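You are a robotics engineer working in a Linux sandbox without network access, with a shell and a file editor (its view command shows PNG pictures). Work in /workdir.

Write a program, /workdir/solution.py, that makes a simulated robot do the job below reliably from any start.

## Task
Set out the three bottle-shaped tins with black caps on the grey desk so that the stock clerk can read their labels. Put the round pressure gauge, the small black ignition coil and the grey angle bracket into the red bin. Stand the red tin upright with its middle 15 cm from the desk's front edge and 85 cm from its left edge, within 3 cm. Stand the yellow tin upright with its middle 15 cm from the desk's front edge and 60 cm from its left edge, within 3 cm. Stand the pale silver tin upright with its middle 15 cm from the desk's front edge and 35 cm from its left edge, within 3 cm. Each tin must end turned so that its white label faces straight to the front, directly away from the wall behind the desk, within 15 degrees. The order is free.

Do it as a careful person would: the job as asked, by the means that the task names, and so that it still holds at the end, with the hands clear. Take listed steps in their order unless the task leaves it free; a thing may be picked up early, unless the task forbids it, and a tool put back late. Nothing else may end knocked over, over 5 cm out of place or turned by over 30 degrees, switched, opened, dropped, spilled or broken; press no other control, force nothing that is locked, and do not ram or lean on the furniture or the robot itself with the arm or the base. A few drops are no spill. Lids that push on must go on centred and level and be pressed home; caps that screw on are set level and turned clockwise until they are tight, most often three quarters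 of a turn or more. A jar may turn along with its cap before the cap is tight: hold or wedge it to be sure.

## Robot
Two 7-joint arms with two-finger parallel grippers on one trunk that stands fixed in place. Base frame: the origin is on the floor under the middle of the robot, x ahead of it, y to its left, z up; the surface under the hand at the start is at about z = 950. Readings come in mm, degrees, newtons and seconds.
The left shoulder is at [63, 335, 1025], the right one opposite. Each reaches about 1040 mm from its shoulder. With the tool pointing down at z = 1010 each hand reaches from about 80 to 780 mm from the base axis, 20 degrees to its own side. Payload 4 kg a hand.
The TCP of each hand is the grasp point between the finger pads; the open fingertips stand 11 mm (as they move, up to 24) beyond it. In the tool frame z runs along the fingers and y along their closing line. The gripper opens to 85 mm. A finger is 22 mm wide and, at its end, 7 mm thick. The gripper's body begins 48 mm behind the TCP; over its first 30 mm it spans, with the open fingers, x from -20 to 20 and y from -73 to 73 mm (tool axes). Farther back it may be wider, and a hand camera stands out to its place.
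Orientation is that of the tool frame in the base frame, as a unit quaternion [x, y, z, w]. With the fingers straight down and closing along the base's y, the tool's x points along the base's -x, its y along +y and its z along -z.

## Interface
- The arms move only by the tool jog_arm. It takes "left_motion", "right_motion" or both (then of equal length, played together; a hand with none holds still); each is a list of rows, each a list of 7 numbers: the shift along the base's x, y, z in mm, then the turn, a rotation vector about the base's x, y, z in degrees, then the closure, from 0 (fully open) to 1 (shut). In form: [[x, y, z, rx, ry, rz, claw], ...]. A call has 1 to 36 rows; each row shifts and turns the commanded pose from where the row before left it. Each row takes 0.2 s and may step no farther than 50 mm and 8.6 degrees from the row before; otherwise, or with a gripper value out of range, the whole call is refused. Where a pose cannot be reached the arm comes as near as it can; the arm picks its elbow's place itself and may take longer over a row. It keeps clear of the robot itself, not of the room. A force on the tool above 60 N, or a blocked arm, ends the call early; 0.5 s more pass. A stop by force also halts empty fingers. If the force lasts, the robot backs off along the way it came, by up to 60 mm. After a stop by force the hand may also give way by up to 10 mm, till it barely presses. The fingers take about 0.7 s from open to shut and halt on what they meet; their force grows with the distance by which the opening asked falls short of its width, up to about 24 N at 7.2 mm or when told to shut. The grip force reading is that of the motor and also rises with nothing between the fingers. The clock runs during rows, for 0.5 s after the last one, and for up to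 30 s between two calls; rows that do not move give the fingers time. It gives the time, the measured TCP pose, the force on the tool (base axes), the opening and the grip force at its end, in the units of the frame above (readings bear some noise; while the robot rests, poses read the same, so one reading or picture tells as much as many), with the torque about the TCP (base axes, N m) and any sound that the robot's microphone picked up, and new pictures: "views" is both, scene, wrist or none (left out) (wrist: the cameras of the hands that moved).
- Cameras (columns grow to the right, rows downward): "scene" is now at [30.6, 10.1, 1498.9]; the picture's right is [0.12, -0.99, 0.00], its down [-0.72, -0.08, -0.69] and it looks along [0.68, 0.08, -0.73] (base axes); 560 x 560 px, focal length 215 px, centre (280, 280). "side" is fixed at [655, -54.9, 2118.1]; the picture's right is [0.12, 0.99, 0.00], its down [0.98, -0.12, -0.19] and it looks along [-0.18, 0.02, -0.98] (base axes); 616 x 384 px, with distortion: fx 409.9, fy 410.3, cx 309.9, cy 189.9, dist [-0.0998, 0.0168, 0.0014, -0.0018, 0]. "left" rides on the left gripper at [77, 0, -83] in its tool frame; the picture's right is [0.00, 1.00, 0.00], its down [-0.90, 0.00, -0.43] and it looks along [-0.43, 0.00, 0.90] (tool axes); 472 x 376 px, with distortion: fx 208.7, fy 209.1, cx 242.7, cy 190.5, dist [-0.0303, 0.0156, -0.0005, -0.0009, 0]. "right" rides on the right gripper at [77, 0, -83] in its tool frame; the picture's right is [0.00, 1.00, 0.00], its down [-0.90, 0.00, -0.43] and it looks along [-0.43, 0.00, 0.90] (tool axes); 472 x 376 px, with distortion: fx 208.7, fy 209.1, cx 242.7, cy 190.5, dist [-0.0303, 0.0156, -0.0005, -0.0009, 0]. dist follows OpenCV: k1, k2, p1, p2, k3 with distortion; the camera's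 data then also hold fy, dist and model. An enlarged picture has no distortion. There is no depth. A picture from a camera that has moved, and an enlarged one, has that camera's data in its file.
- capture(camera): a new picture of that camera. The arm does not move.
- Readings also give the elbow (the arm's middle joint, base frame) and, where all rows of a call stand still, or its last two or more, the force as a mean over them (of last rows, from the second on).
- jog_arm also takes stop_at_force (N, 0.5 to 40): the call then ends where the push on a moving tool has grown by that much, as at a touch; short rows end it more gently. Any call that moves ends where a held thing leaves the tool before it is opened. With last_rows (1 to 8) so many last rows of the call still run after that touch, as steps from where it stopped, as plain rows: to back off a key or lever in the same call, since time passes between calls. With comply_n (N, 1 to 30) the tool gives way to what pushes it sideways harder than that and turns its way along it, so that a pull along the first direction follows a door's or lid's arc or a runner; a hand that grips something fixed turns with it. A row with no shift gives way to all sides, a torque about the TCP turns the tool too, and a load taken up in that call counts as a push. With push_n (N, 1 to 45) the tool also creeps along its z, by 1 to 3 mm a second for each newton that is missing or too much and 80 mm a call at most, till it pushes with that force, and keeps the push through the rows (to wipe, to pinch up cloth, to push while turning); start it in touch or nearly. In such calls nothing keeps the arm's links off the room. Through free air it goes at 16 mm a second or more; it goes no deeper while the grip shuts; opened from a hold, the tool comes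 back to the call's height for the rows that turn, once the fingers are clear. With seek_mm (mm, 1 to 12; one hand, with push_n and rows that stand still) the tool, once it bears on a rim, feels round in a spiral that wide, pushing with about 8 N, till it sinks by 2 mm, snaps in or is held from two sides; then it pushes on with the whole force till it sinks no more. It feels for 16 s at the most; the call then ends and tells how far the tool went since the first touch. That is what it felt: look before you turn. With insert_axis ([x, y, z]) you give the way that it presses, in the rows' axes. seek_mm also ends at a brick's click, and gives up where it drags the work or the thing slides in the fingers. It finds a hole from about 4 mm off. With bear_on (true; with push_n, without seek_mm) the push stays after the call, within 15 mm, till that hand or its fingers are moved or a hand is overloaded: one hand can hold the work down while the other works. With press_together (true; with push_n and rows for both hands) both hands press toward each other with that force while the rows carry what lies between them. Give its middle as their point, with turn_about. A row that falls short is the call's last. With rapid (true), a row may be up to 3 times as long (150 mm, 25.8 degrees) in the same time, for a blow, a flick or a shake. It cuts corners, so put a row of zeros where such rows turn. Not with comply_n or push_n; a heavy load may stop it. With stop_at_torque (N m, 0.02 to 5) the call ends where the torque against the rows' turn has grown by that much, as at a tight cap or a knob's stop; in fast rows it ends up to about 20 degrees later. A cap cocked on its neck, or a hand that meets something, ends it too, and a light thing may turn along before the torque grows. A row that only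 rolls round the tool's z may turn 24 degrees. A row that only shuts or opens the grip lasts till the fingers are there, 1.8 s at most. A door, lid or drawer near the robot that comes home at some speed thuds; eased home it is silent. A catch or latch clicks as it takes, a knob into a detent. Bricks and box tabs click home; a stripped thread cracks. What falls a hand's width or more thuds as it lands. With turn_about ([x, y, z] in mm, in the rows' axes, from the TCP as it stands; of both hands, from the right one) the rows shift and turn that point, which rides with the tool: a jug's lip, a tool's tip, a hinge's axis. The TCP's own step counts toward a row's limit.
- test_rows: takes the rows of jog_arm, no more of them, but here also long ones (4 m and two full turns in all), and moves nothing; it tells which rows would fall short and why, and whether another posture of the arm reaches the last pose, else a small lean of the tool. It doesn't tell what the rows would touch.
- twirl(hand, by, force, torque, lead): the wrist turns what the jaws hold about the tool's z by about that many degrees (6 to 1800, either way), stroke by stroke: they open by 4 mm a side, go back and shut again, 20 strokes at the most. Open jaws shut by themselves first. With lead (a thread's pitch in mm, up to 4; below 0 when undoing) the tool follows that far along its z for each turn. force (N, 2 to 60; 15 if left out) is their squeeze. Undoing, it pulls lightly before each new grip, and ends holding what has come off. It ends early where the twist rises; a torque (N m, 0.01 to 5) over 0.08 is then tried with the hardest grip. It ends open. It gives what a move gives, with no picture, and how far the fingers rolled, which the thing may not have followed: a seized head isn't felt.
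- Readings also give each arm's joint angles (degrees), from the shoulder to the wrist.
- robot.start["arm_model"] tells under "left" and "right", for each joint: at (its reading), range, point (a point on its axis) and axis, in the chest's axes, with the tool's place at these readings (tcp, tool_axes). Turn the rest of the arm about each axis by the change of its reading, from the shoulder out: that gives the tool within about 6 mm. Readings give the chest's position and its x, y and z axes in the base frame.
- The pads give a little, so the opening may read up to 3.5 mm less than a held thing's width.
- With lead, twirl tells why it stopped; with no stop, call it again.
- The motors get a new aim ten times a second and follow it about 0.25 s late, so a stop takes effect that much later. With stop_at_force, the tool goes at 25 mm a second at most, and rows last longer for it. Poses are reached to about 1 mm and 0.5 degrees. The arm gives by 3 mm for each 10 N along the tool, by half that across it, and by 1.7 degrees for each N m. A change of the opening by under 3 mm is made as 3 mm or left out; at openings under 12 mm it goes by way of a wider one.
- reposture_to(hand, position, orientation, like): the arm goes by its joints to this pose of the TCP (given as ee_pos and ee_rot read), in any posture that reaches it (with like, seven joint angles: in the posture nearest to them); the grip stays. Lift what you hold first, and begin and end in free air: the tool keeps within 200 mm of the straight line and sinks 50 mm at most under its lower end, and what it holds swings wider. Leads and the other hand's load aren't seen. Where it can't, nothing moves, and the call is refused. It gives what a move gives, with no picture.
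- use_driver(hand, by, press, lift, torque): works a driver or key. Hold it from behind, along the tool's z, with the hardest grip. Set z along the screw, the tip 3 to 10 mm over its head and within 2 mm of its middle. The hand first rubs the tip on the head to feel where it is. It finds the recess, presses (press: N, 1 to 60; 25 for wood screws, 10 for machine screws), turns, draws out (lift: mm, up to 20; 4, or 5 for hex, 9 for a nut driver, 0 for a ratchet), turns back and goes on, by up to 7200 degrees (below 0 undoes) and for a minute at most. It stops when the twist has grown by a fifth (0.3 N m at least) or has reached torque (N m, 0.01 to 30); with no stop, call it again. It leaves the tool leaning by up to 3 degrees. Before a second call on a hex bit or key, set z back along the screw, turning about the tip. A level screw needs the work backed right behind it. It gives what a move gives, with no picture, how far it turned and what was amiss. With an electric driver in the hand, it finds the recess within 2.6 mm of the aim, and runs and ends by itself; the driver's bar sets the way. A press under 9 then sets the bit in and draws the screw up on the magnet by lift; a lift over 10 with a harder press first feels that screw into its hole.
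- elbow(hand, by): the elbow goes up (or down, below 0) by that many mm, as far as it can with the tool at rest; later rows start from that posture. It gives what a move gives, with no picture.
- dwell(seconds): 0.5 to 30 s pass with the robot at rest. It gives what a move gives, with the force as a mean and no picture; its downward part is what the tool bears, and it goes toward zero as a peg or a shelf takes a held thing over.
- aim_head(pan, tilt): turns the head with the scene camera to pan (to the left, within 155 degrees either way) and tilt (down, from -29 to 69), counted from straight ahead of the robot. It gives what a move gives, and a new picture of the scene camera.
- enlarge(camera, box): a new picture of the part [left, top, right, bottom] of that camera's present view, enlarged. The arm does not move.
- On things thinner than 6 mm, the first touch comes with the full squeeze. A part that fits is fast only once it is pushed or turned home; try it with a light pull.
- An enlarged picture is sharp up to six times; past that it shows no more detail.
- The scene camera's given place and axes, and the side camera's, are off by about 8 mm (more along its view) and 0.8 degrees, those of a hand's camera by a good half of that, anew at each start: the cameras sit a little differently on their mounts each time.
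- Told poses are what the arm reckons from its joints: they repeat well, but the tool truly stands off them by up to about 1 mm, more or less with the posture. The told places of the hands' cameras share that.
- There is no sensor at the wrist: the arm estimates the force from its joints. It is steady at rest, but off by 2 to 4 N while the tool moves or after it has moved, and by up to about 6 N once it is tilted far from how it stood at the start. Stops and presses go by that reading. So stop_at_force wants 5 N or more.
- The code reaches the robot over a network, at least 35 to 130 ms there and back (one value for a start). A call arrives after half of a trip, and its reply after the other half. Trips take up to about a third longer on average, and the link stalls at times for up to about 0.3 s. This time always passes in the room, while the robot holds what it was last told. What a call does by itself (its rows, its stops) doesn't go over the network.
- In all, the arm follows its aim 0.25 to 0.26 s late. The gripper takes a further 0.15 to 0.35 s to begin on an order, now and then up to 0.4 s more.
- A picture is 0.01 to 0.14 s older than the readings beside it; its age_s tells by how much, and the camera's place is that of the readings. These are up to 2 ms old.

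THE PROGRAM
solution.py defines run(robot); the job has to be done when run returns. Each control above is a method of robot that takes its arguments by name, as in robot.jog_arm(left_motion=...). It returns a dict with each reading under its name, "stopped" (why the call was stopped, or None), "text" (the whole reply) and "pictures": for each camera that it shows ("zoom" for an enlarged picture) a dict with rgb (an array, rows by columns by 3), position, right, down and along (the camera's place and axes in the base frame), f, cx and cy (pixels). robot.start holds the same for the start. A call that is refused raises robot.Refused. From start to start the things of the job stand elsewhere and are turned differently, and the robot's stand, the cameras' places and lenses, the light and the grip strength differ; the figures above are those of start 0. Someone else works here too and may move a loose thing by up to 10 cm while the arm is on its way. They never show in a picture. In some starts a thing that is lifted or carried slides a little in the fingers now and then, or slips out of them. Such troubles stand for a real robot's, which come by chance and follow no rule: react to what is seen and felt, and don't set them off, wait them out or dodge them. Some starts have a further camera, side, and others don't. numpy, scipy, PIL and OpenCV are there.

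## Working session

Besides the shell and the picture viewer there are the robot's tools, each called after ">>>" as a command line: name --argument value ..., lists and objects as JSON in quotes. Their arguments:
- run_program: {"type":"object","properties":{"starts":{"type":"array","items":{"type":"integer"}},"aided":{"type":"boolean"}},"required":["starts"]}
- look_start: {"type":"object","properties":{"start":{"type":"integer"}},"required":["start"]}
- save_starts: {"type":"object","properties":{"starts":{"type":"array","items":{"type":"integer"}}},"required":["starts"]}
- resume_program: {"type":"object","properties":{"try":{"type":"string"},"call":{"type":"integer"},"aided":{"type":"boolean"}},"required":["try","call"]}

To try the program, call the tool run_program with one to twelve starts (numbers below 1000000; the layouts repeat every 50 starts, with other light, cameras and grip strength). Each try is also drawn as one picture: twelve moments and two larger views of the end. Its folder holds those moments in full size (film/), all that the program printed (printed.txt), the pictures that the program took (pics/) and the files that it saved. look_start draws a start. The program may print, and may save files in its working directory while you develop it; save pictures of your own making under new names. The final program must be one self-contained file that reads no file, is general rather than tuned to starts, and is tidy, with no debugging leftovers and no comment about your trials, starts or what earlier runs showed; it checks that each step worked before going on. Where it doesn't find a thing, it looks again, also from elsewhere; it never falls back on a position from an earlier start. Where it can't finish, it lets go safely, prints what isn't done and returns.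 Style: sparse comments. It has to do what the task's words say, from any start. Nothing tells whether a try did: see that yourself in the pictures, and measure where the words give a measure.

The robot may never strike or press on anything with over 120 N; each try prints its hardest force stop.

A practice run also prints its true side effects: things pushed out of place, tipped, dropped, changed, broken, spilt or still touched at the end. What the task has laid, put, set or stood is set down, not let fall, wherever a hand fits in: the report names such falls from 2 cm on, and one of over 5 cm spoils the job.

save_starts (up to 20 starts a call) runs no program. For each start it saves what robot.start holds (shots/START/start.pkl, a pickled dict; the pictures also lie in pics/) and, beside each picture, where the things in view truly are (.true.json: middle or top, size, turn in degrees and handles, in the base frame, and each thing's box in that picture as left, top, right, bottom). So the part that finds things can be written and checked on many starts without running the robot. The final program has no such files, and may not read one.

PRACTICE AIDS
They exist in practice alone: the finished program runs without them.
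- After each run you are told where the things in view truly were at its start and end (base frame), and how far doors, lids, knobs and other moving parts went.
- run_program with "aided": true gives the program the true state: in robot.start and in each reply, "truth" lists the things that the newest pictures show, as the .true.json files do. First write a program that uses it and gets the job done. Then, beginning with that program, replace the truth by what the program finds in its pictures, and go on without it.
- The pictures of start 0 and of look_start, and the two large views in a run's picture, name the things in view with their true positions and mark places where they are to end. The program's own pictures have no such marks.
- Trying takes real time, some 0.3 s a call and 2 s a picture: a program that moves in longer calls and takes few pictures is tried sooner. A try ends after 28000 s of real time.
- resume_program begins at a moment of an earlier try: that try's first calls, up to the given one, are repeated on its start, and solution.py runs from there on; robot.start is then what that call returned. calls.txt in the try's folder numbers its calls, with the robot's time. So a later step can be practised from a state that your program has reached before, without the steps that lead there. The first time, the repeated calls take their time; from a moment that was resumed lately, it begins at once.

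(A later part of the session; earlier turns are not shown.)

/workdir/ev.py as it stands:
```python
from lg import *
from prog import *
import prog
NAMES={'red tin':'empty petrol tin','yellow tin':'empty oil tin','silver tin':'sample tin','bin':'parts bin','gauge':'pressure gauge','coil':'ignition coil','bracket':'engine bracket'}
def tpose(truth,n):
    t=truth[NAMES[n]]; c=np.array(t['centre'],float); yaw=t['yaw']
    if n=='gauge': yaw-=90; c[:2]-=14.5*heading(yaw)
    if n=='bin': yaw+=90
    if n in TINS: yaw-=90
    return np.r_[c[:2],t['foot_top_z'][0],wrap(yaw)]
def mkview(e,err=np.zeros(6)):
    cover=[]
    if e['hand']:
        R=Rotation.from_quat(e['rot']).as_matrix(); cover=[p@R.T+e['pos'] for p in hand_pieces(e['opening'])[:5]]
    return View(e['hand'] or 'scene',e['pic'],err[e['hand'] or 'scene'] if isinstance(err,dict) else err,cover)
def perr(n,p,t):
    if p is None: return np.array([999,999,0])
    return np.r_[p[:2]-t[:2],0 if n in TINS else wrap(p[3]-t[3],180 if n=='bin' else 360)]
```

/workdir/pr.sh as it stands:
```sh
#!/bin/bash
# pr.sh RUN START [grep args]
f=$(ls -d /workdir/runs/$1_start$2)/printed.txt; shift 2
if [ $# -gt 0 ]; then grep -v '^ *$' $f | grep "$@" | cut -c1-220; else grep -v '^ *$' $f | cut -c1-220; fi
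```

```bash
cd /workdir && cat src/a_shapes.py src/b_vision.py
```

```text
"""Puts three parts into the red bin and sets out three tins with their labels to the front.

Lengths are in mm and angles in degrees. A thing's pose is (x, y, z of its underside, yaw).
A hand's waypoint is (x, y, z, twist, lean): at twist 0 its camera points away from the
shoulder, and lean swings the fingers outward.
"""
from dataclasses import dataclass
from itertools import product

import cv2
import numpy as np
from scipy.optimize import least_squares
from scipy.spatial.transform import Rotation

DESK = 950.0
BIN_FLOOR = DESK + 4
BIN_RIM = DESK + 60
FROM_FRONT = 150.0
FROM_LEFT = {"red tin": 850.0, "yellow tin": 600.0, "silver tin": 350.0}
TINS = tuple(FROM_LEFT)
PARTS = ("gauge", "coil", "bracket")
TIN_RADIUS = 48.0
HOVER = 1200.0
OPEN = 85.0
MAX_TWIST = 160.0
UPPER_ARM, FOREARM, HAND = 420.8, 314.3, 309.5
DESK_CELLS = [np.array([x, y, DESK]) for x in (330, 530, 730) for y in range(-650, 600, 200)]
DOWN = Rotation.from_quat([0, 1, 0, 0])
PRINT_HEIGHT, PRINT_HALF_ANGLE = 69.0, 31.5
MOUNT_SPREAD = {"scene": (8, 8, 12, 0.8, 0.8, 0.8),
                "left": (4, 4, 8, 0.5, 0.5, 0.5), "right": (4, 4, 8, 0.5, 0.5, 0.5)}


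# ---------------------------------------------------------------- shapes

def wrap(angle, period=360.0):
    return (angle + period / 2) % period - period / 2


def heading(angle):
    return np.stack([np.cos(np.radians(angle)), np.sin(np.radians(angle))], -1)


def bearing(vector):
    return np.degrees(np.arctan2(vector[..., 1], vector[..., 0]))


def apart(a, b):
    return np.hypot(a[..., 0] - b[..., 0], a[..., 1] - b[..., 1])


def raised(point, z):
    return np.r_[point[:2], z, point[3:]]


def about_z(angle):
    return Rotation.from_euler("z", angle, degrees=True).as_matrix()


def placed(points, pose):
    return points @ about_z(pose[3]).T + pose[:3]


def local(points, pose):
    return (points - pose[:3]) @ about_z(pose[3])


def drum(radius, z0, z1, x=0.0, top=None, sides=32):
    rim = heading(np.arange(sides) * 360 / sides)
    return np.vstack([np.c_[rim * r + (x, 0), np.full(sides, z)]
                      for r, z in ((radius, z0), (top or radius, z1))])


def block(x0, x1, y0, y1, z0, z1):
    return np.array(list(product((x0, x1), (y0, y1), (z0, z1))), float)


def slab_distance(*excess):
    excess = np.stack(excess)
    return np.sqrt((np.maximum(excess, 0) ** 2).sum(0)) + np.minimum(excess.max(0), 0)


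def block_distance(p, x0, x1, y0, y1, z0, z1):
    return slab_distance(*(np.maximum(low - p[..., i], p[..., i] - high)
                           for i, (low, high) in enumerate(((x0, x1), (y0, y1), (z0, z1)))))


def drum_distance(p, radius, height):
    return slab_distance(np.hypot(p[..., 0], p[..., 1]) - radius, p[..., 2] - height)


def tin_distance(p):
    return np.minimum.reduce([drum_distance(p, r, h) for r, h in ((48, 130), (36, 143), (23, 175))])


def bin_distance(p):
    return np.maximum(block_distance(p, -150, 150, -80, 80, -99, 60),
                      -block_distance(p, -145, 145, -75, 75, -999, 999))


def gauge_distance(p):
    return np.minimum(drum_distance(p, 33, 26), block_distance(p, 0, 61, -7, 7, -99, 20))


def coil_distance(p):
    return block_distance(p, -36, 36, -23, 23, -99, 32)


def bracket_distance(p):
    return np.minimum(block_distance(p, -45, 45, -25, 25, -99, 8),
                      block_distance(p, 37, 45, -25, 25, -99, 30))


def paleness(rgb):
    return np.sqrt(rgb[..., 1:].min(-1) / 255)


def redness(rgb):
    return np.clip(2.2 * (rgb[..., 0] - 1.5 * rgb[..., 1:].max(-1)) / (rgb[..., 0] + 25), 0, 1)


def yellowness(rgb):
    return np.clip(2.5 * (rgb[..., :2].min(-1) - 1.25 * rgb[..., 2]) / (rgb[..., 0] + 25), 0, 1)


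def brassiness(rgb):
    return np.clip(1.5 * np.log((rgb[..., 1] + 15) / (rgb[..., 2] + 15)), -0.5, 0.5)


@dataclass
class Kind:
    """layers: pairs of a picture feature and convex pieces with their shades (None: any)."""
    layers: list
    distance: callable
    plane: float
    margin: float
    grain: float
    yaws: np.ndarray
    least: float

    @property
    def body(self):
        return [piece for _, pieces in self.layers for piece, _ in pieces]


def tin_kind(feature):
    pieces = [(drum(44, 0, 5, top=48), 1), (drum(48, 5, 42), 1), (drum(48, 42, 96), None),
              (drum(48, 96, 125), 1), (drum(48, 125, 152, top=21), 1), (drum(22.5, 157, 175), 0)]
    return Kind([(feature, pieces)], tin_distance, 130, 12, 3.0, np.zeros(1), 0.57)


KINDS = {
    "red tin": tin_kind(redness),
    "yellow tin": tin_kind(yellowness),
    "silver tin": tin_kind(paleness),
    "bin": Kind([(redness, [(block(-150, 150, -79, 79, 0, 60), 1)])],
                bin_distance, 45, 20, 5.0, np.arange(0, 180, 7.5), 0.65),
    "gauge": Kind([(paleness, [(drum(32, 0, 25), 0), (drum(31, 25, 25), 0.7), (drum(27, 25, 25), 1)]),
                   (brassiness, [(block(32, 60, -5, 5, 9, 17), 1), (drum(32, 26, 26), 0)])],
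                  gauge_distance, 25, 7, 2.5, np.arange(0, 360, 15.0), 0.65),
    "coil": Kind([(paleness, [(block(-35, 35, -23, -5, 0, 13), -0.1), (block(-34, 34, -22, -6, 14, 14), 0.35),
                              (block(16, 34, 10, 19, 14, 22), -0.2), (block(-16, 16, -10, 22, 2, 29), -0.25),
                              (block(-10, 10, 1.5, 10.5, 32, 32), 1)]),
                  (paleness, [(block(-10, 10, 1.5, 10.5, 32, 32), 1)])],
                 coil_distance, 32, 6, 1.5, np.arange(0, 360, 12.0), 0.63),
    "bracket": Kind([(paleness, [(block(-45, 45, -25, 25, 0, 8), None), (block(-45, 25, -25, 25, 8, 8), 1),
                                 (drum(4, 8, 8), -1), (drum(4, 8, 8, x=-30), -1),
                                 (block(37, 45, -25, 25, 8, 30), None), (block(38, 44, -24, 24, 30, 30), 1)])],
                    bracket_distance, 8, 9, 2.0, np.arange(0, 360, 10.0), 0.72),
}


def fingertip(opening):
    """How far the fingertips stand beyond the TCP."""
    return np.sqrt(57.5 ** 2 - (opening / 2 - 5.5) ** 2) - 33


def hand_pieces(opening):
    """Convex pieces of the hand in the tool frame; the first five show in its own camera."""
    y, tip = opening / 2, fingertip(opening)

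    def loft(*sections):
        return np.array([(x, v, z) for half, y0, y1, z in sections for x in (-half, half) for v in (y0, y1)])

    pad = loft((11, y, y + 7, tip), (11, y, y + 9, tip - 16), (11, y, y + 11, tip - 32))
    link = loft((12, y, y + 11, tip - 32), (17, y - 3, y + 27, tip - 42),
                (20, y - 8, y + 32, tip - 54), (20, 8, y / 2 + 51, -82))
    wrist = drum(45, -90, -260, sides=8)
    return [pad, link, pad * (1, -1, 1), link * (1, -1, 1), block(-36, 36, -36, 36, -82, -62), wrist,
            block(62, 104, -15, 15, -112, -66), block(45, 88, -46, 46, -180, -135),
            block(-63, -38, -19, 19, -118, -66)]



def filled(pieces):
    """The corners of convex pieces with the points halfway between them, thinned out."""
    points = np.vstack([((piece[:, None] + piece[None]) / 2).reshape(-1, 3) for piece in pieces])
    return points[np.unique(np.round(points / 9), axis=0, return_index=True)[1]]

# ---------------------------------------------------------------- pictures

def corrected(eye, axes, error):
    """A camera's place and axes with its mounting error (shift, turn) taken out."""
    return eye + axes @ error[:3], axes @ Rotation.from_rotvec(np.radians(error[3:])).as_matrix()


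def onto_plane(eye, points, z):
    return eye + (points - eye) * (z - eye[2]) / (points[..., 2:] - eye[2])


def fill(image, outline, value):
    hull = cv2.convexHull(np.round(np.clip(outline, -3e4, 3e4) * 16).astype(np.int32))
    cv2.fillConvexPoly(image, hull, float(value), shift=4)


def grid(xs, ys, z):
    return np.stack(np.broadcast_arrays(xs[None, :], ys[:, None], z), -1)


class View:
    def __init__(self, camera, picture, error, cover=()):
        self.camera, self.picture, self.cover = camera, picture, cover
        self.told = (np.asarray(picture["position"], float),
                     np.array([picture[key] for key in ("right", "down", "along")], float).T)
        self.rgb = np.asarray(picture["rgb"], np.float32)
        self.eye, self.axes = corrected(*self.told, error)
        covered = np.zeros(self.rgb.shape[:2], np.float32)
        for piece in cover:
            fill(covered, self.project(piece, lens=False), 1)
        self.seen = 1 - cv2.dilate(covered, np.ones((9, 9)))

    def recalibrated(self, errors):
        return View(self.camera, self.picture, errors[self.camera], self.cover)

    def retraced(self, view, point):
        """Where a point lies at its height that the same picture, calibrated as view, showed there."""
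        return onto_plane(self.eye, self.eye + self.axes @ view.axes.T @ (point - view.eye), point[2])

    def project(self, points, lens=True):
        p = self.picture
        inside = (points - self.eye) @ self.axes
        x, y = (inside[..., i] / np.maximum(inside[..., 2], 1) for i in (0, 1))
        if lens and p.get("dist") is not None:
            k1, k2, p1, p2, k3 = p["dist"]
            r = np.minimum(x * x + y * y, 4)
            gain = 1 + r * (k1 + r * (k2 + r * k3))
            x, y = (x * gain + 2 * p1 * x * y + p2 * (r + 2 * x * x),
                    y * gain + 2 * p2 * x * y + p1 * (r + 2 * y * y))
        return np.stack([p["cx"] + p["f"] * x, p["cy"] + p.get("fy", p["f"]) * y], -1)

    def sample(self, image, points):
        """The image's values at a 2D array of points, and where these are in sight."""
        where = np.clip(self.project(points), -9, 9999).astype(np.float32)
        values, seen = (cv2.remap(layer, where, None, cv2.INTER_LINEAR) for layer in (image, self.seen))
        return values, (seen > 0.99).astype(np.float32)

    def pixel_size(self, point):
        return np.linalg.norm(point - self.eye) / self.picture["f"]


def slide(image, template):
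    return cv2.matchTemplate(image, template, cv2.TM_CCORR)


def likeness(image, seen, shade, weight):
    """Normalised correlation over the pixels in sight, lowered where few of them are."""
    shade = weight * (shade - (shade * weight).sum() / weight.sum())
    image = image - image.mean()
    count = slide(seen, weight) + 1e-3
    total, square = slide(image * seen, weight), slide(image ** 2 * seen, weight)
    shade_total, shade_square = slide(seen, shade), slide(seen, shade ** 2)
    image_spread = np.maximum(square - total ** 2 / count, 0) + count * 0.015 ** 2
    shade_spread = np.maximum(shade_square - shade_total ** 2 / count, 1e-3)
    shared = slide(image * seen, shade) - total * shade_total / count
    in_sight = np.minimum(shade_spread / ((shade ** 2).sum() + 1e-3), count / weight.sum())
    return shared / np.sqrt(image_spread * shade_spread) * np.minimum(in_sight / 0.8, 1) ** 0.7


def slopes(image, blur):
    smooth = cv2.GaussianBlur(image, (0, 0), blur)
    return np.dstack([cv2.Sobel(smooth, cv2.CV_32F, i, 1 - i, scale=blur / 8) for i in (0, 1)])


def edge_likeness(edges, seen, drawn, known):
    """How much of the drawn outline has an edge of the same direction in the picture."""
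    drawn = drawn * known[..., None]
    strength = np.linalg.norm(drawn, axis=-1)
    return slide(edges, drawn) / np.maximum(slide(seen, strength), 0.8 * strength.sum() + 1e-3)


def match(view, kind, pose, radius, yaws, grain, peaks=1):
    """Slides the thing's drawn look over a plan of the picture; gives the best scores and poses."""
    z = pose[2] + kind.plane
    anchor = np.array([pose[0], pose[1], z])

    def flat(points, yaw):
        return onto_plane(view.eye, placed(points, np.r_[pose[:3], yaw]), z)[:, :2]

    spread = np.vstack([flat(np.vstack(kind.body), yaw) for yaw in yaws])
    low, high = spread.min(0) - kind.margin, spread.max(0) + kind.margin
    if (high - low).max() > 700 or view.eye[2] < z + 60:
        return []
    size = np.ceil((high - low) / grain).astype(int) + 1
    steps = int(np.ceil(radius / grain))
    xs, ys = (low[i] + grain * np.arange(-steps, size[i] + steps) for i in (0, 1))
    blur = max(0.4, 0.45 * grain / view.pixel_size(anchor))
    rgb, seen = view.sample(cv2.GaussianBlur(view.rgb, (0, 0), blur), grid(xs, ys, z))
    if seen.sum() < 0.1 * size.prod():
        return []
    images = [feature(rgb).astype(np.float32) for feature, _ in kind.layers]
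    soft = (kind.grain / grain) ** 0.5
    edges = [slopes(image, soft) for image in images]
    edges = [e * (seen / np.sqrt((e ** 2).sum(-1) + 0.01 ** 2))[..., None] for e in edges]
    border = cv2.getStructuringElement(cv2.MORPH_ELLIPSE, (2 * round(kind.margin / grain) + 1,) * 2)
    maps = []
    for yaw in yaws:
        scores = 0
        for image, edge, (_, pieces) in zip(images, edges, kind.layers):
            shade, body, free = np.zeros((3, size[1], size[0]), np.float32)
            for piece, value in pieces:
                outline = (flat(piece, yaw) - low) / grain
                fill(shade, outline, value or 0)
                fill(free, outline, value is None)
                fill(body, outline, 1)
            weight = cv2.dilate(body, border) * (1 - free)
            known = (cv2.GaussianBlur(free, (0, 0), soft) < 0.05).astype(np.float32)
            scores += likeness(image, seen, shade, weight) + edge_likeness(edge, seen, slopes(shade, soft), known)
        maps.append(scores / (2 * len(images)))
    best, turn, found = np.max(maps, 0), np.argmax(maps, 0), []
    for _ in range(peaks):
        _, score, _, cell = cv2.minMaxLoc(best)
        found.append((score, np.r_[pose[:2] + (np.array(cell) - steps) * grain, pose[2], yaws[turn[cell[::-1]]]]))
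        cv2.circle(best, cell, round(30 / grain), 0, -1)
    return found


def settle(view, kind, pose):
    """Sharpens a rough pose."""
    turning = len(kind.yaws) > 1
    for radius, step, grain in ((4, 4, 0.6), (2, 1.5, 0.35), (1, 0.7, 0.35)):
        yaws = pose[3] + step * np.arange(-2, 3) if turning else kind.yaws
        score, pose = (match(view, kind, pose, radius * kind.grain, yaws, grain * kind.grain) or [(0.0, pose)])[0]
    return score, pose


def search(views, kind, centres, radius, slack=0.0):
    """The likely poses within radius of any of the centres, the best first, each with its view."""
    rough = [(*peak, view) for view in views for centre in centres
             for peak in match(view, kind, np.r_[centre[:3], 0], radius, kind.yaws, kind.grain, 3)]
    rough = sorted((r for r in rough if r[0] > 0.3), key=lambda r: -r[0])[:6]
    found = []
    for score, pose, view in sorted(((*settle(v, kind, p), v) for _, p, v in rough), key=lambda r: -r[0]):
        if score > kind.least - slack and all(apart(pose, other) > 40 for other, _ in found):
            found.append((pose, view))
    return found


def mounting_errors(sightings):
    """Fits each camera's mounting error so that its sightings (view, name, point) of a thing agree."""
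    cameras, names = list(MOUNT_SPREAD), sorted({name for _, name, _ in sightings})
    spread = np.concatenate([MOUNT_SPREAD[camera] for camera in cameras])
    rays = [(point - view.eye) @ view.axes for view, _, point in sightings]

    def misfit(x):
        errors = dict(zip(cameras, (x[:len(spread)] * spread).reshape(-1, 6)))
        places = dict(zip(names, x[len(spread):].reshape(-1, 2)))
        terms = [x[:len(spread)]]
        for (view, name, point), ray in zip(sightings, rays):
            eye, axes = corrected(*view.told, errors[view.camera])
            seen_at = onto_plane(eye, eye + axes @ ray, point[2])[:2]
            terms.append((seen_at - places[name]) / (0.3 + 0.003 * np.linalg.norm(ray)))
        return np.concatenate(terms)

    guess = [np.median([point[:2] for _, n, point in sightings if n == name], 0) for name in names]
    x = np.r_[np.zeros(len(spread)), np.ravel(guess)]
    for loss in ("soft_l1", "cauchy"):
        x = least_squares(misfit, x, loss=loss, f_scale=2.5).x
    return dict(zip(cameras, (x[:len(spread)] * spread).reshape(-1, 6)))


def straight_edge(views, angles, across, along):
    """The straight edge at desk height on which the views agree best: (strength, angle, offset)."""
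    best = 0.0, 0.0, 0.0
    smooth = [cv2.GaussianBlur(np.log(view.rgb + 10), (0, 0), 0.8) for view in views]
    for angle in angles:
        points = grid(across, along, DESK) @ about_z(angle).T
        votes = count = 0
        for view, image in zip(views, smooth):
            colour, seen = view.sample(image, points)
            step = np.linalg.norm(colour[:, 4:] - colour[:, :-4], axis=-1)
            seen = seen[:, 4:] * seen[:, :-4]
            votes, count = votes + (seen * step ** 2 / (step ** 2 + 0.2 ** 2)).sum(0), count + seen.sum(0)
        strength = np.convolve(votes / (count + len(along) / 2), np.array([1, 2, 3, 2, 1]) / 9, "same")
        best = max(best, (strength.max(), angle, across[2 + strength.argmax()]))
    return best


def desk_corner(views, near):
    """The pose of the desk's front left corner, with x toward the wall; near is a point on the desk."""
    strength, yaw, front = straight_edge(views, np.arange(-12, 12.1, 0.75),
                                         np.arange(100, near[0] - 100, 2.0), np.arange(-700, 800, 10.0))
    if strength < 0.25:
        return None
    strength, yaw, front = straight_edge(views, yaw + np.arange(-0.8, 0.81, 0.1),
                                         front + np.arange(-20, 20, 1.5), np.arange(-700, 800, 5.0))
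    strength, _, left = straight_edge(views, [yaw + 90], near[1] + np.arange(150, 900, 2.0),
                                      -front - np.arange(10, 220, 4.0))
    if strength < 0.4:
        return None
    return np.r_[about_z(yaw) @ (front, left, DESK), yaw]


def label_direction(view, pose):
    """Which way a tin's label faces, from its line of print; None where no print shows."""
    toward = bearing(view.eye - pose[:3])
    angles = np.arange(-70, 70.1, 0.5)
    heights = np.arange(50, 88.0)
    rim = pose[:2] + TIN_RADIUS * heading(toward + angles)
    points = np.dstack(np.broadcast_arrays(*rim.T, pose[2] + heights[:, None]))
    grey, seen = view.sample(view.rgb[..., 0] + view.rgb[..., 1], points)
    closed = cv2.morphologyEx(cv2.GaussianBlur(grey, (0, 0), 1), cv2.MORPH_CLOSE, np.ones((19, 1)))
    ink = ((1 - grey / (closed + 1)) * seen)[np.abs(heights - PRINT_HEIGHT) < 6].mean(0)
    inked = np.clip(cv2.dilate(cv2.blur(ink[None], (5, 1)), np.ones((1, 9)))[0] / 0.08, 0, 1) - 0.5
    centres = np.arange(-100, 100.1, 0.5)
    fit = (np.abs(angles - centres[:, None]) <= PRINT_HALF_ANGLE + 3) @ inked
    return toward + centres[fit.argmax()] if fit.max() > 12 else None
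```

```bash
cd /workdir && cat src/z_dev.py; ./pr.sh 010 9 | head -150
```

```text
# ---- dev only
import time as _time, pickle as _pickle, traceback as _tb
_NAMES={'red tin':'empty petrol tin','yellow tin':'empty oil tin','silver tin':'sample tin','bin':'parts bin','gauge':'pressure gauge','coil':'ignition coil','bracket':'engine bracket'}
_S=dict(truth={},n=0,t=0,views=[])
np.set_printoptions(precision=1,suppress=True,linewidth=200)
def _tpose(n):
    t=_S['truth'].get(_NAMES[n])
    if t is None: return None
    c=np.array(t['centre'],float); yaw=t['yaw']
    if n=='gauge': yaw-=90; c[:2]-=14.5*heading(yaw)
    if n=='bin': yaw+=90
    if n in TINS: yaw-=90
    return np.r_[c[:2],t['foot_top_z'][0],wrap(yaw)]
class _Robot:
    def __init__(s,r):
        s.r=r; s.start=r.start; s.Refused=r.Refused
        for t in r.start.get('truth',[]): _S['truth'][t['name']]=t
    def __getattr__(s,k):
        def f(**kw):
            out=getattr(s.r,k)(**kw); _S['n']+=1; _S['t']=out.get('time',_S['t'])
            for t in out.get('truth',[]): _S['truth'][t['name']]=t
            if k=='jog_arm':
                h='left' if 'left_motion' in kw else 'right'
                print('   #%d t%.0f %s %drows%s'%(_S['n'],_S['t'],h,len(kw[h+'_motion']),' g' if 'stop_at_force' in kw else ''),np.array(out[h+'_ee_pos']),'op',out[h+'_opening'],'j',np.round(out[h+'_joint angles']).astype(int),(out['stopped'] or '').replace('the force on the tool changed by as much as was asked','TOUCH').split(';')[0].replace('stopped in ',''),[out[q] for q in out if 'reach' in q] or '',out.get('sound',''))
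            if k=='reposture_to': print('   #%d repose'%_S['n'],kw['hand'],np.array(out[kw['hand']+'_ee_pos']),np.round(out[kw['hand']+'_joint angles']).astype(int),out['stopped'] or '')
            return out
        return f
_settle=settle
def settle(view,kind,pose):
    r=_settle(view,kind,pose); _S.setdefault('sc',[]).append(r[0]); return r
def _wrap(name,after):
    f=getattr(Job,name)
    def g(self,*a,**k):
        _S['sc']=[]
        r=f(self,*a,**k); after(self,r,*a); return r
    setattr(Job,name,g)
def _err(n,p):
    t=_tpose(n)
    if t is None: return ''
    return 'ERR %s'%np.r_[p[:3]-t[:3],0 if n in TINS else wrap(p[3]-t[3],180 if n=='bin' else 360)]
_wrap('spot',lambda s,r,n,v,*a:print('spot#%d'%_S['n'],n,v.camera,r,np.round(sorted(_S['sc'])[::-1][:2],2).tolist(),*((s.poses[n],_err(n,s.poses[n])) if r else ())))
def _sv(s,r):
    print('SURVEY corner',s.corner,{k:np.round(v,1).tolist() for k,v in s.errors.items()})
    for n,p in s.poses.items(): print('  ',n,p,_err(n,p))
_wrap('survey',_sv)
_wrap('inspect',lambda s,r,n:print('INSPECT',n,s.labels[n],'turn %.1f'%s.turn_needed(n),'true',_tpose(n)))
_wrap('bin_slot',lambda s,r,arm,n,load:print('slot',n,r,'crowd',s.crowding(arm,r[None],min(arm.opening+14,85),18,load,n)))
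_wrap('route',lambda s,r,*a:len(r)>1 and print('route',*r))
for _n in ('hand_view','head_view'):
    _wrap(_n,lambda s,r,*a:_S['views'].append(dict(n=_S['n'],camera=r.camera,picture=r.picture,error=s.errors[r.camera],cover=r.cover,truth=dict(_S['truth']))))
_run=run
def run(robot):
    t0=_time.process_time()
    try: _run(_Robot(robot))
    except Exception: print(_tb.format_exc())
    _pickle.dump(_S['views'],open('views.pkl','wb'))
    print('calls',_S['n'],'time',_S['t'],'cpu %.0f'%(_time.process_time()-t0)); print(' '*3000)
   #1 t3 left 12rows [ 299.2  107.3 1200.4] op 85.1 j [ 36   3  -7  75   0 102 137]   
   #2 t6 right 12rows [ 299.9 -267.3 1199.9] op 85.1 j [109 -28  51  87  23 110 127]   
   #3 repose left [ 329.7  470.  1200.2] [  0  -1  27  79   0 102   1] 
   #4 repose right [ 330.3 -470.4 1200. ] [-12  -1  16  79   0 102   1] 
   #9 t54 left 6rows [ 397.4  383.3 1200.6] op 85.1 j [  9 -14  12  95   5  74  -5]   
   #11 t59 left 23rows [ 486.1   91.  1219.5] op 85.1 j [ 28  26  -3  40   1 111 115]   
   #13 t63 left 17rows [ 486.5   89.7 1219.2] op 85.1 j [ 37  27  18  40 -10 112   6]   
   #15 t68 left 17rows [ 486.6   89.5 1221.1] op 85.1 j [  46   28   40   40  -20  114 -103]   
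   #16 repose left [ 487.1   89.9 1219.9] [  30   27    3   39   -2  112 -114] 
   #18 t73 left 12rows [ 328.9  470.8 1200.5] op 85.1 j [ -9  -1  19  79   0 102   1]   
   #19 t76 right 12rows [ 486.4 -198.8 1219.3] op 85.1 j [  22   21    9   48   -4  111 -112]   
   #21 t80 right 17rows [ 486.4 -201.1 1219.9] op 85.1 j [ 11  22 -11  48   4 111  -2]   
   #23 t85 right 17rows [ 486.4 -199.7 1219.7] op 85.1 j [  1  24 -33  47  13 112 106]   
   #24 repose right [ 486.7 -199.5 1220.1] [ 16  21  -1  48   0 111 115] 
SURVEY corner [252.7 695.5 950.   -0.1] {'scene': [-1.2, -1.1, -13.8, 0.5, 0.0, -0.2], 'left': [2.8, -0.7, -5.6, -0.5, -0.0, 0.3], 'right': [2.5, 3.7, 3.8, -0.2, -0.3, 0.3]}
   red tin [644.  -87.3 950.    0. ] ERR [-1.  -1.3  0.   0. ]
   yellow tin [644.9  56.6 950.    0. ] ERR [-0.1 -1.4  0.   0. ]
   silver tin [608.7 221.1 950.    0. ] ERR [1.7 0.1 0.  0. ]
   bin [ 550.3 -354.3  950.    -4. ] ERR [-0.7 -4.3  0.  -1. ]
   gauge [ 408.8 -183.5  950.   166.5] ERR [-2.2  0.   0.   0.5]
   coil [ 354.3 -514.1  950.   148. ] ERR [-1.7 -5.1  0.  -1. ]
   bracket [487.3 -36.7 950.   72.5] ERR [ 0.3 -0.7  0.  -0.5]
   #26 t104 right 25rows [ 408.4 -183.6 1198.9] op 85.1 j [ 37  10  18  68  -3 103 -53]   
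spot#27 gauge right True [0.89] [ 408.8 -184.1  950.   165.7] ERR [-2.2 -0.6  0.  -0.3]
   #28 t106 right 5rows [ 408.6 -183.8 1045.5] op 85.1 j [ 40  10  21  96  -4  74 -53]   
spot#29 gauge right True [0.85] [ 406.4 -186.5  950.   163.5] ERR [-4.6 -3.   0.  -2.5]
   #30 t107 right 2rows [ 406.4 -187.2 1016.6] op 85.1 j [ 39  11  21 100  -4  70 -54]   
   #31 t109 right 7rows g [ 406.9 -185.8  970.5] op 85.1 j [ 39  14  20 106  -6  61 -53]   
spot#32 gauge right True [0.77] [ 405.6 -178.   950.   172.2] ERR [-5.5  5.5  0.   6.2]
   #33 t112 right 4rows [ 407.3 -185.6  971.6] op 64.7 j [ 39  14  20 106  -5  61 -53]   
slot gauge [ 544.8 -359.9  974.6  -91.     0. ] crowd [0.]
   #34 t114 right 15rows [ 451.8 -243.8 1045.4] op 17.5 j [ 32  14  26  92  -6  76 -63] row 8 (right hand): the held thing left the tool  
   #35 t115 right 4rows [ 451.8 -243.4 1045.7] op 0.0 j [ 33  14  26  92  -6  75 -63]   
the gauge slipped out of the fingers
   #36 t117 right 4rows [ 451.8 -243.4 1045.8] op 13.9 j [ 33  14  26  92  -6  75 -63]   
   #37 t118 right 3rows [ 452.2 -244.1 1085.7] op 13.9 j [ 32  12  26  86  -5  82 -64]   
   #38 t120 right 4rows [ 451.5 -244.2 1199.6] op 13.9 j [ 31  13  26  64  -6 104 -64]   
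   #39 t122 right 4rows [ 451.6 -244.1 1199.4] op 85.1 j [ 31  13  26  64  -6 104 -64]   
   #40 t125 right 11rows [ 422.8 -242.5 1200.4] op 85.1 j [ 25   9  15  69  -2 103   4]   
spot#41 gauge right True [0.91, 0.47] [ 460.9 -178.4  950.   146. ] ERR [-1.   1.9  0.   1. ]
   #42 t128 right 8rows [ 460.6 -178.4 1199.9] op 85.1 j [ 34  18  22  58  -7 106 -49]   
spot#43 gauge right True [0.91, 0.47] [ 460.4 -179.3  950.   145.2] ERR [-1.5  1.   0.   0.2]
   #44 t130 right 5rows [ 460.7 -180.2 1046.3] op 85.1 j [ 35  17  20  87  -6  77 -49]   
spot#45 gauge right True [0.88] [ 456.7 -181.3  950.   141.5] ERR [-5.2 -1.   0.  -3.5]
   #46 t132 right 2rows [ 456.5 -181.1 1015.7] op 85.1 j [ 36  18  21  92  -6  72 -53]   
   #47 t134 right 7rows g [ 456.4 -180.4  971. ] op 85.1 j [ 35  20  20  97  -7  64 -52]   
spot#48 gauge right True [0.79, 0.64] [ 459.4 -174.3  950.   150.4] ERR [-2.5  6.   0.   5.4]
   #49 t137 right 4rows [ 456.7 -180.   971.7] op 64.7 j [ 35  20  20  97  -7  64 -52]   
slot gauge [ 545.3 -358.4  975.1  -61.2    0. ] crowd [0.]
   #50 t140 right 13rows [ 545.7 -359.5 1046.4] op 64.7 j [ 15  26  31  76 -14  82 -49]   
   #51 t143 right 8rows g [ 545.7 -358.2  996.5] op 64.7 j [ 16  28  30  82 -14  74 -48]   
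   #52 t145 right 9rows g [ 544.9 -358.3  975.8] op 64.7 j [ 15  29  30  84 -15  71 -48] row 9 (right hand): TOUCH  
   #53 t146 right 4rows [ 545.  -358.4  975.7] op 64.7 j [ 15  29  30  84 -15  71 -48]   
   #54 t148 right 4rows [ 545.  -358.4  975.7] op 79.2 j [ 15  29  30  84 -15  71 -48]   
   #55 t150 right 3rows [ 545.7 -358.4 1016.4] op 79.2 j [ 16  27  30  80 -13  77 -49]   
   #56 t152 right 6rows [ 545.2 -358.4 1199.4] op 79.2 j [  9  28  30  43 -15 112 -52]   
   #57 t153 right 4rows [ 545.2 -358.3 1199.5] op 85.1 j [  9  28  30  43 -15 112 -52]   
   #58 t156 right 10rows [ 520.3 -353.7 1200.5] op 85.1 j [  6  22  18  50  -7 108   5]   
spot#59 bin right True [0.82, 0.82] [ 554.  -350.6  950.    -2.5] ERR [ 3.  -0.6  0.   0.5]
spot#60 gauge right True [0.9] [ 544.8 -360.8  954.   116. ] ERR [-2. -0.  0. -2.]
   #61 t159 right 7rows [ 353.8 -514.8 1199.2] op 72.3 j [ -8   5  28  73  -3 102   4]   
spot#62 coil right True [0.73] [ 357.3 -509.6  950.   143.6] ERR [ 1.3 -0.6  0.  -5.4]
   #63 t161 right 5rows [ 357.3 -509.5 1050.4] op 72.3 j [ -8   6  26 100  -3  75  -1]   
spot#64 coil right True [0.75] [ 356.4 -510.2  950.   146.5] ERR [ 0.4 -1.2  0.  -2.5]
   #65 t163 right 2rows [ 356.9 -509.9 1019.4] op 72.3 j [ -8   7  26 104  -3  69   3]   
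   #66 t165 right 7rows g [ 356.1 -510.2  975.1] op 72.3 j [ -9  10  26 110  -5  61   5]   
spot#67 coil right True [0.7] [ 355.5 -509.8  950.   147.3] ERR [-0.5 -0.8  0.  -1.7]
   #68 t167 right 4rows [ 356.  -510.1  975.7] op 45.9 j [ -9  10  26 110  -5  61   5]   
slot coil [ 628.4 -354.   979.1 -150.6    0. ] crowd [2.6]
   #69 t172 right 23rows [ 522.8 -414.2 1052. ] op 36.0 j [ 12  24  35  78 -13  82 -80] row 16 (right hand): the held thing left the tool  
   #70 t173 right 4rows [ 522.6 -414.4 1052. ] op 36.0 j [ 12  24  35  78 -13  82 -80]   
the right hand did not get there (stopped in row 16 (right hand): the held thing left the tool; the commanded pose is now the measured one)
   #71 t174 right 25rows g [ 522.7 -414.5 1052. ] op 36.0 j [ 12  24  35  78 -13  82 -80] row 3 (right hand): TOUCH  
   #72 t175 right 25rows g [ 522.7 -414.9 1052. ] op 36.0 j [ 11  24  34  78 -14  82 -80] row 3 (right hand): TOUCH  
   #73 t177 right 4rows [ 522.7 -414.9 1052.1] op 50.5 j [ 11  24  34  78 -14  82 -80]   
   #74 t178 right 3rows [ 521.8 -414.9 1091.6] op 50.5 j [ 11  23  35  72 -13  89 -81]   
   #75 t180 right 4rows [ 522.  -414.5 1200. ] op 50.5 j [  6  25  35  48 -15 110 -82]   
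   #76 t182 right 4rows [ 522.1 -414.4 1199.9] op 85.1 j [  7  25  35  48 -15 110 -82]   
   #77 repose right [ 521.9 -414.8 1200.4] [ -6  24   9  48  -4 109 -90] 
   #78 t187 right 12rows [ 355.7 -509.4 1199.9] op 72.3 j [-26   5   6  73  -1 102  -1]   
spot#79 coil right False [0.49, 0.49]
the coil is not where it was
   #80 t190 right 4rows [ 355.9 -509.3 1199.8] op 85.1 j [-26   5   6  73  -1 102  -1]   
   #81 t191 right 2rows [ 325.6 -510.  1200.2] op 85.1 j [-28   2   7  77   0 102   1]   
spot#82 coil right False [0.5, 0.48]
   #83 t196 right 13rows [ 325.  -509.2 1199.9] op 85.1 j [-29   1   6  77   0 102  91]   
spot#84 coil right False [0.49, 0.48]
   #85 t200 right 10rows [ 524.8 -350.4 1200. ] op 85.1 j [  0  23   6  48  -2 108   2]   
spot#86 coil right False [0.55, 0.48]
   #87 t205 right 14rows [ 523.  -351.1 1200.2] op 85.1 j [ -8  24 -12  48   5 108  87]   
spot#88 coil right False [0.57, 0.5]
   #89 t211 right 18rows [ 330.7 -470.6 1199.9] op 85.1 j [-20  -1   8  79   0 102   1]   
   #93 t228 right 12rows [ 744.7 -559.7 1199.8] op 85.1 j [-17  40   6  28  -5  81   2]   
spot#94 coil right False [0.58, 0.58]
   #95 t233 right 14rows [ 743.3 -559.7 1200.3] op 85.1 j [-20  40  -6  29   4  80  89]   
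spot#96 coil right False [0.56, 0.56]
   #97 t239 right 14rows [ 608.1  -48.1 1199. ] op 85.1 j [26 36 -3 30  2 98  0]   
spot#98 coil right False [0.54, 0.46]
   #99 t244 right 14rows [ 607.7  -48.4 1201. ] op 85.1 j [ 23  36 -15  29  11  99  87]   
spot#100 coil right False [0.57, 0.54]
   #101 t249 right 15rows [ 783.3   18.2 1199.6] op 85.1 j [25 44 -3 29  2 64  0]   
spot#102 coil right False [0.57, 0.54]
   #103 t254 right 13rows [ 783.7   17.6 1199.7] op 85.1 j [ 22  44 -15  28  13  65  87]   
spot#104 coil right False [0.61, 0.53]
   #105 t261 right 23rows [ 398.9 -549.5 1240.6] op 85.1 j [-17   3  17  70  -1  93   2]   
   #107 t268 right 7rows [ 496.3 -364.8 1199.9] op 85.1 j [ -2  19   5  55  -2 106   2]   
spot#108 coil right False [0.55, 0.47]
   #109 t273 right 14rows [ 496.2 -365.2 1199.5] op 85.1 j [-11  19 -11  55   4 106  88]   
spot#110 coil right False [0.57, 0.53]
   #111 t279 right 14rows [ 400.  -370.1 1239.6] op 85.1 j [-11  -5  -3  78  -1  92   2]   
   #113 t287 right 6rows [ 399.9 -189.5 1240.2] op 85.1 j [  3  -1 -18  74  -1  92   2]   
   #115 t296 right 8rows [ 493.9 -439.5 1199.3] op 85.1 j [-15  20  -1  53   0 107   1]   
spot#116 coil right False [0.47, 0.47]
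   #117 t301 right 13rows [ 494.3 -439.8 1200.7] op 85.1 j [-24  22 -17  52   6 107  86]   
spot#118 coil right False [0.53, 0.48]
   #119 t306 right 12rows [ 399.8   -9.7 1240.4] op 85.1 j [ 24  14 -28  57   9  95  -5]   
   #121 t316 right 14rows [ 329.3 -471.3 1200.1] op 85.1 j [-18  -1  10  79   0 102   1]   
   #122 t319 left 10rows [ 400.3  169.1 1239.8] op 85.1 j [16  0 -9 73  0 92  1]   
   #124 t327 left 6rows [ 399.6  350.1 1240.1] op 85.1 j [ 2 -5  5 78  0 93  1]   
the coil is not in sight
   #126 t334 left 6rows [ 330.1  470.3 1200. ] op 85.1 j [-10  -1  18  79   0 102   1]   
   #127 t335 right 2rows [ 325.6 -509.2 1200.1] op 85.1 j [-22   2  13  77   0 102   1]   
spot#128 coil right False [0.5, 0.48]
   #129 t340 right 14rows [ 325.6 -509.1 1200.3] op 85.1 j [-23   1  12  77  -1 102  91]   
spot#130 coil right False [0.49, 0.47]
   #131 t344 right 10rows [ 524.2 -350.  1199.4] op 85.1 j [  2  23   8  48  -3 109   3]   
spot#132 coil right False [0.56, 0.48]
   #133 t350 right 13rows [ 524.1 -350.6 1200.2] op 85.1 j [ -8  24  -9  48   4 108  88]   
spot#134 coil right False [0.58, 0.52]
   #135 t356 right 18rows [ 330.1 -469.9 1199.8] op 85.1 j [-18  -1  10  79   0 102   1]   
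   #139 t373 right 12rows [ 744.1 -560.  1200. ] op 85.1 j [-17  41   8  26  -6  82   2]   
spot#140 coil right False [0.59, 0.59]
   #141 t378 right 14rows [ 743.9 -560.4 1199.6] op 85.1 j [-20  40  -4  28   3  81  90]   
spot#142 coil right False [0.56, 0.56]
   #143 t383 right 14rows [ 607.7  -47.1 1200. ] op 85.1 j [27 36 -1 30  1 99  0]   
spot#144 coil right False [0.53, 0.49]
   #145 t388 right 13rows [ 608.2  -48.4 1200.2] op 85.1 j [ 23  36 -14  29  10  99  88]   
spot#146 coil right False [0.57, 0.54]
   #147 t394 right 15rows [ 778.4   15.8 1199.9] op 85.1 j [25 43 -1 29  1 65  0]   
spot#148 coil right False [0.57, 0.55]
   #149 t399 right 14rows [ 778.2   15.5 1200.4] op 85.1 j [ 22  44 -14  29  12  65  87]   
spot#150 coil right False [0.61, 0.52]
   #151 t405 right 23rows [ 399.9 -550.7 1239.8] op 85.1 j [-17   3  18  70  -2  92   2]   
   #153 t413 right 7rows [ 496.  -364.4 1200. ] op 85.1 j [  0  18   9  56  -3 106   3]   
spot#154 coil right False [0.55, 0.48]
   #155 t418 right 14rows [ 495.5 -365.9 1200.4] op 85.1 j [ -9  19  -7  55   3 106  89]   
spot#156 coil right False [0.56, 0.53]
   #157 t423 right 13rows [ 399.2 -369.3 1240.2] op 85.1 j [-8 -5 -1 78  0 92  1]   
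   #159 t430 right 6rows [ 400.6 -190.7 1240.2] op 85.1 j [  6  -1 -15  74  -1  92   2]   
   #161 t439 right 8rows [ 492.3 -438.5 1199.5] op 85.1 j [-13  20   2  54   0 106   2]   
```

```bash
cd /workdir && ./pr.sh 010 9 | sed -n '150,500p' | grep -v '^spot.*coil right False' | sed -n '1,400p' | grep -n -E -A14 -B8 'silver tin slipped|out of reach' | cut -c1-200 | head -120; ls runs/010_start9; cat runs/010_start9/*.txt | grep -i -E 'side effect|fell|drop' | head
```

```text
14-   #185 t511 right 12rows [ 744.5 -561.3 1199.3] op 85.1 j [-16  40   9  28  -7  81   2]   
15-   #187 t516 right 14rows [ 743.1 -561.  1200.5] op 85.1 j [-20  40  -3  28   2  81  90]   
16-   #189 t521 right 14rows [ 607.1  -48.2 1200.6] op 85.1 j [27 36  0 30  0 99  0]   
17-   #191 t526 right 14rows [ 608.6  -48.3 1201.3] op 85.1 j [ 23  36 -13  29   9  99  88]   
18-   #193 t531 right 15rows [ 783.4   18.  1199.5] op 85.1 j [25 43 -1 32  0 62  1]   
19-   #195 t536 right 13rows [ 784.9   18.8 1199.9] op 85.1 j [ 22  44 -13  30  12  63  87]   
20-spot#196 coil right True [0.63, 0.55] [911.7  74.2 950.  192.4] ERR [386.7 501.2 -60.  115.4]
21-   #197 t542 right 16rows [ 897.    68.8 1199.1] op 60.4 j [25 62  0  4 -1 54 -3]  ['row 14 (row 14: joint 4 at its end (1 is at the shoulder); short by 12.0 mm and 7.0 degrees)'] 
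22:the right hand did not get there (out of reach)
23-   #198 t544 right 4rows [ 897.    68.7 1199. ] op 85.1 j [25 62  0  4 -1 54 -3]   
24-   #199 t544 right 3rows [ 897.6   69.1 1197.8] op 60.4 j [25 63  2  2 -3 55 -4]  ['row 1 (row 1: joint 4 at its end (1 is at the shoulder); short by 11.0 mm and 6.0 degrees)'] 
25:the right hand did not get there (out of reach)
26-   #200 t546 right 4rows [ 897.6   69.  1197.9] op 85.1 j [25 63  2  2 -3 55 -4]   
27-   #201 t548 right 3rows [ 898.9   69.  1198.2] op 60.4 j [25 63  2  3 -3 54 -5]  ['row 1 (row 1: joint 4 at its end (1 is at the shoulder); short by 13.0 mm and 6.0 degrees)'] 
28:the right hand did not get there (out of reach)
29-   #202 t550 right 4rows [ 898.8   69.  1198.2] op 85.1 j [25 63  2  3 -3 54 -5]   
30-   #203 t551 right 2rows [ 898.7   69.5 1197.2] op 60.4 j [25 63  3  2 -3 54 -6]  ['row 1 (row 1: joint 4 at its end (1 is at the shoulder); short by 13.0 mm and 7.0 degrees)'] 
31:the right hand did not get there (out of reach)
32-   #204 t553 right 4rows [ 899.4   69.5 1197.4] op 85.1 j [25 63  3  1 -3 55 -6]   
33-   #205 t555 right 2rows [ 899.3   70.2 1198.2] op 60.4 j [25 62  3  3 -3 54 -7]  ['row 1 (row 1: joint 4 at its end (1 is at the shoulder); short by 13.0 mm and 6.0 degrees)'] 
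34:the right hand did not get there (out of reach)
35-   #206 t557 right 4rows [ 899.3   70.2 1198.2] op 85.1 j [25 62  3  3 -3 54 -7]   
36-   #207 t560 right 12rows [ 500.1    2.5 1199.6] op 36.3 j [ 39  34   6  30  -4 110 -53]   
37-spot#208 bracket right True [0.9] [487.3 -37.9 950.   72.5] ERR [ 0.3 -1.9  0.  -0.5]
38-   #209 t562 right 5rows [ 499.9    2.1 1060.1] op 36.0 j [ 39  34   5  56  -3  89 -52]   
39-spot#210 bracket right True [0.86] [486.8 -37.9 950.   72.5] ERR [-0.2 -1.9  0.  -0.5]
40-   #211 t564 right 2rows [ 499.2    1.5 1031.2] op 36.3 j [ 40  34   5  61  -3  85 -52]   
41-   #212 t566 right 7rows g [499.2   1.3 985.1] op 36.0 j [ 39  35   5  68  -3  77 -52]   
42-spot#213 bracket right True [0.74] [486.8 -39.4 950.   71.8] ERR [-0.2 -3.4  0.  -1.2]
43-   #214 t568 right 4rows [499.3   1.5 985.9] op 7.9 j [ 39  35   5  68  -3  77 -52]   
44-slot bracket [ 464.3 -327.7  989.2   -3.5    0. ] crowd [6.]
45-   #215 t573 right 19rows [ 464.1 -327.4 1060.7] op 7.9 j [ 8 13  9 89 -2 78 -1]   
46-   #216 t576 right 8rows g [ 464.2 -327.7 1011.7] op 7.9 j [ 7 15  9 96 -3 69  0]   
47-   #217 t578 right 10rows g [ 464.3 -327.1  990.1] op 7.9 j [ 7 16  9 98 -2 66  0] row 9 (right hand): TOUCH  
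48-   #218 t579 right 4rows [ 464.4 -327.1  990.4] op 7.9 j [ 7 16  9 98 -2 66  0]   
--
141-spot#301 silver tin left True [0.91] [607.6 221.1 950.    0. ] ERR [0.6 0.1 0.  0. ]
142-   #302 t712 left 2rows [ 607.3  221.3 1172.1] op 85.1 j [ 10  38  -4  29   3 111  39]   
143-   #303 t714 left 7rows g [ 607.8  221.8 1128.7] op 85.1 j [  9  37  -5  38   3 105  39]   
144-spot#304 silver tin left True [0.9] [607.6 221.1 950.    0. ] ERR [0.6 0.1 0.  0. ]
145-   #305 t717 left 4rows [ 607.1  220.7 1129.2] op 44.6 j [  9  37  -5  38   3 105  39]   
146-route [ 504.7  160.7 1157.9  -40.1    0. ] [ 402.1  345.3 1157.9  105.4    0. ]
147-   #306 t719 left 32rows [ 495.5  178.1 1157.5] op 4.0 j [16 21 -6 60  2 99 26] row 10 (left hand): the held thing left the tool  
148-   #307 t721 left 4rows [ 495.7  178.  1157.2] op 0.0 j [16 21 -6 60  2 99 26]   
149:the silver tin slipped out of the fingers
150-   #308 t723 left 4rows [ 495.7  178.1 1157.3] op 85.1 j [16 21 -6 60  2 99 26]   
151-   #309 t724 left 3rows [ 495.7  178.5 1197. ] op 85.1 j [ 16  22  -6  51   2 107  26]   
152-   #310 t725 left 2rows [ 495.4  178.7 1200.7] op 85.1 j [ 16  23  -6  50   2 108  26]   
153-   #311 t727 left 5rows [ 465.8  178.2 1199.8] op 85.1 j [ 20  18  -2  56   1 105   0]   
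154-spot#312 silver tin left True [0.9] [508.9 157.8 950.    0. ] ERR [ 0.9 -0.2  0.   0. ]
155-   #313 t730 left 10rows [ 329.6  469.5 1200.1] op 85.1 j [ -8  -1  19  79   0 102   1]   
156-spot#314 silver tin scene True [0.74] [508.1 157.8 950.    0. ] ERR [ 0.1 -0.2  0.   0. ]
157-INSPECT silver tin -142.08377511590714 turn -38.0 true [508. 158. 950.  54.]
158-   #315 t733 left 10rows [ 508.6  156.7 1200.1] op 85.1 j [ 21  26   0  44   0 110 -29]   
159-spot#316 silver tin left True [0.81] [508.1 158.8 950.    0. ] ERR [0.1 0.8 0.  0. ]
160-   #317 t734 left 2rows [ 507.5  159.5 1172.8] op 85.1 j [ 21  24   0  52   0 104 -29]   
161-   #318 t736 left 7rows g [ 508.8  158.9 1127.4] op 85.1 j [ 21  23   0  62   0  94 -29]   
162-spot#319 silver tin left True [0.74] [508.1 158.8 950.    0. ] ERR [0.1 0.8 0.  0. ]
163-   #320 t738 left 4rows [ 508.8  158.8 1127.9] op 44.9 j [ 21  23   0  62   0  94 -29]   
calls.txt
film
film.png
pics
printed.txt
solution.py
views.pkl
```

```bash
cd /workdir && python vw.py 010 9 67 79 86 88 108 116 && cat vw.py
```

```text
import pickle,glob,sys
from ev import *
def views(run,start):
    V=pickle.load(open(glob.glob(f'runs/{run}_start{start}/views.pkl')[0],'rb'))
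    return {e['n']:(View(e['camera'],e['picture'],e['error'],e['cover']),e['truth']) for e in V}
def planview(v,pose,z,hx,hy,res=0.5,step=10):
    xs=np.arange(-hx,hx,res); ys=np.arange(hy,-hy,-res)
    im=v.sample(v.rgb,placed(grid(xs,ys,z-pose[2]),pose))[0]; im=(255*(im/255)**0.8).astype(np.uint8)
    if step:
        for i,x in enumerate(xs):
            if abs(x%step)<1e-6: im[::3 if x%50==0 else 9,i]=(0,255,255)
        for i,y in enumerate(ys):
            if abs(y%step)<1e-6: im[i,::3 if y%50==0 else 9]=(0,255,255)
    return im
if __name__=='__main__':
    V=views(sys.argv[1],sys.argv[2]); ns=[int(a) for a in sys.argv[3:]]
    if not ns: print([(n,v.camera) for n,(v,_) in V.items()])
    else: sheet([lab(V[n][0].rgb.astype(np.uint8),n) for n in ns],min(3,len(ns)),'v/vw.png')
```

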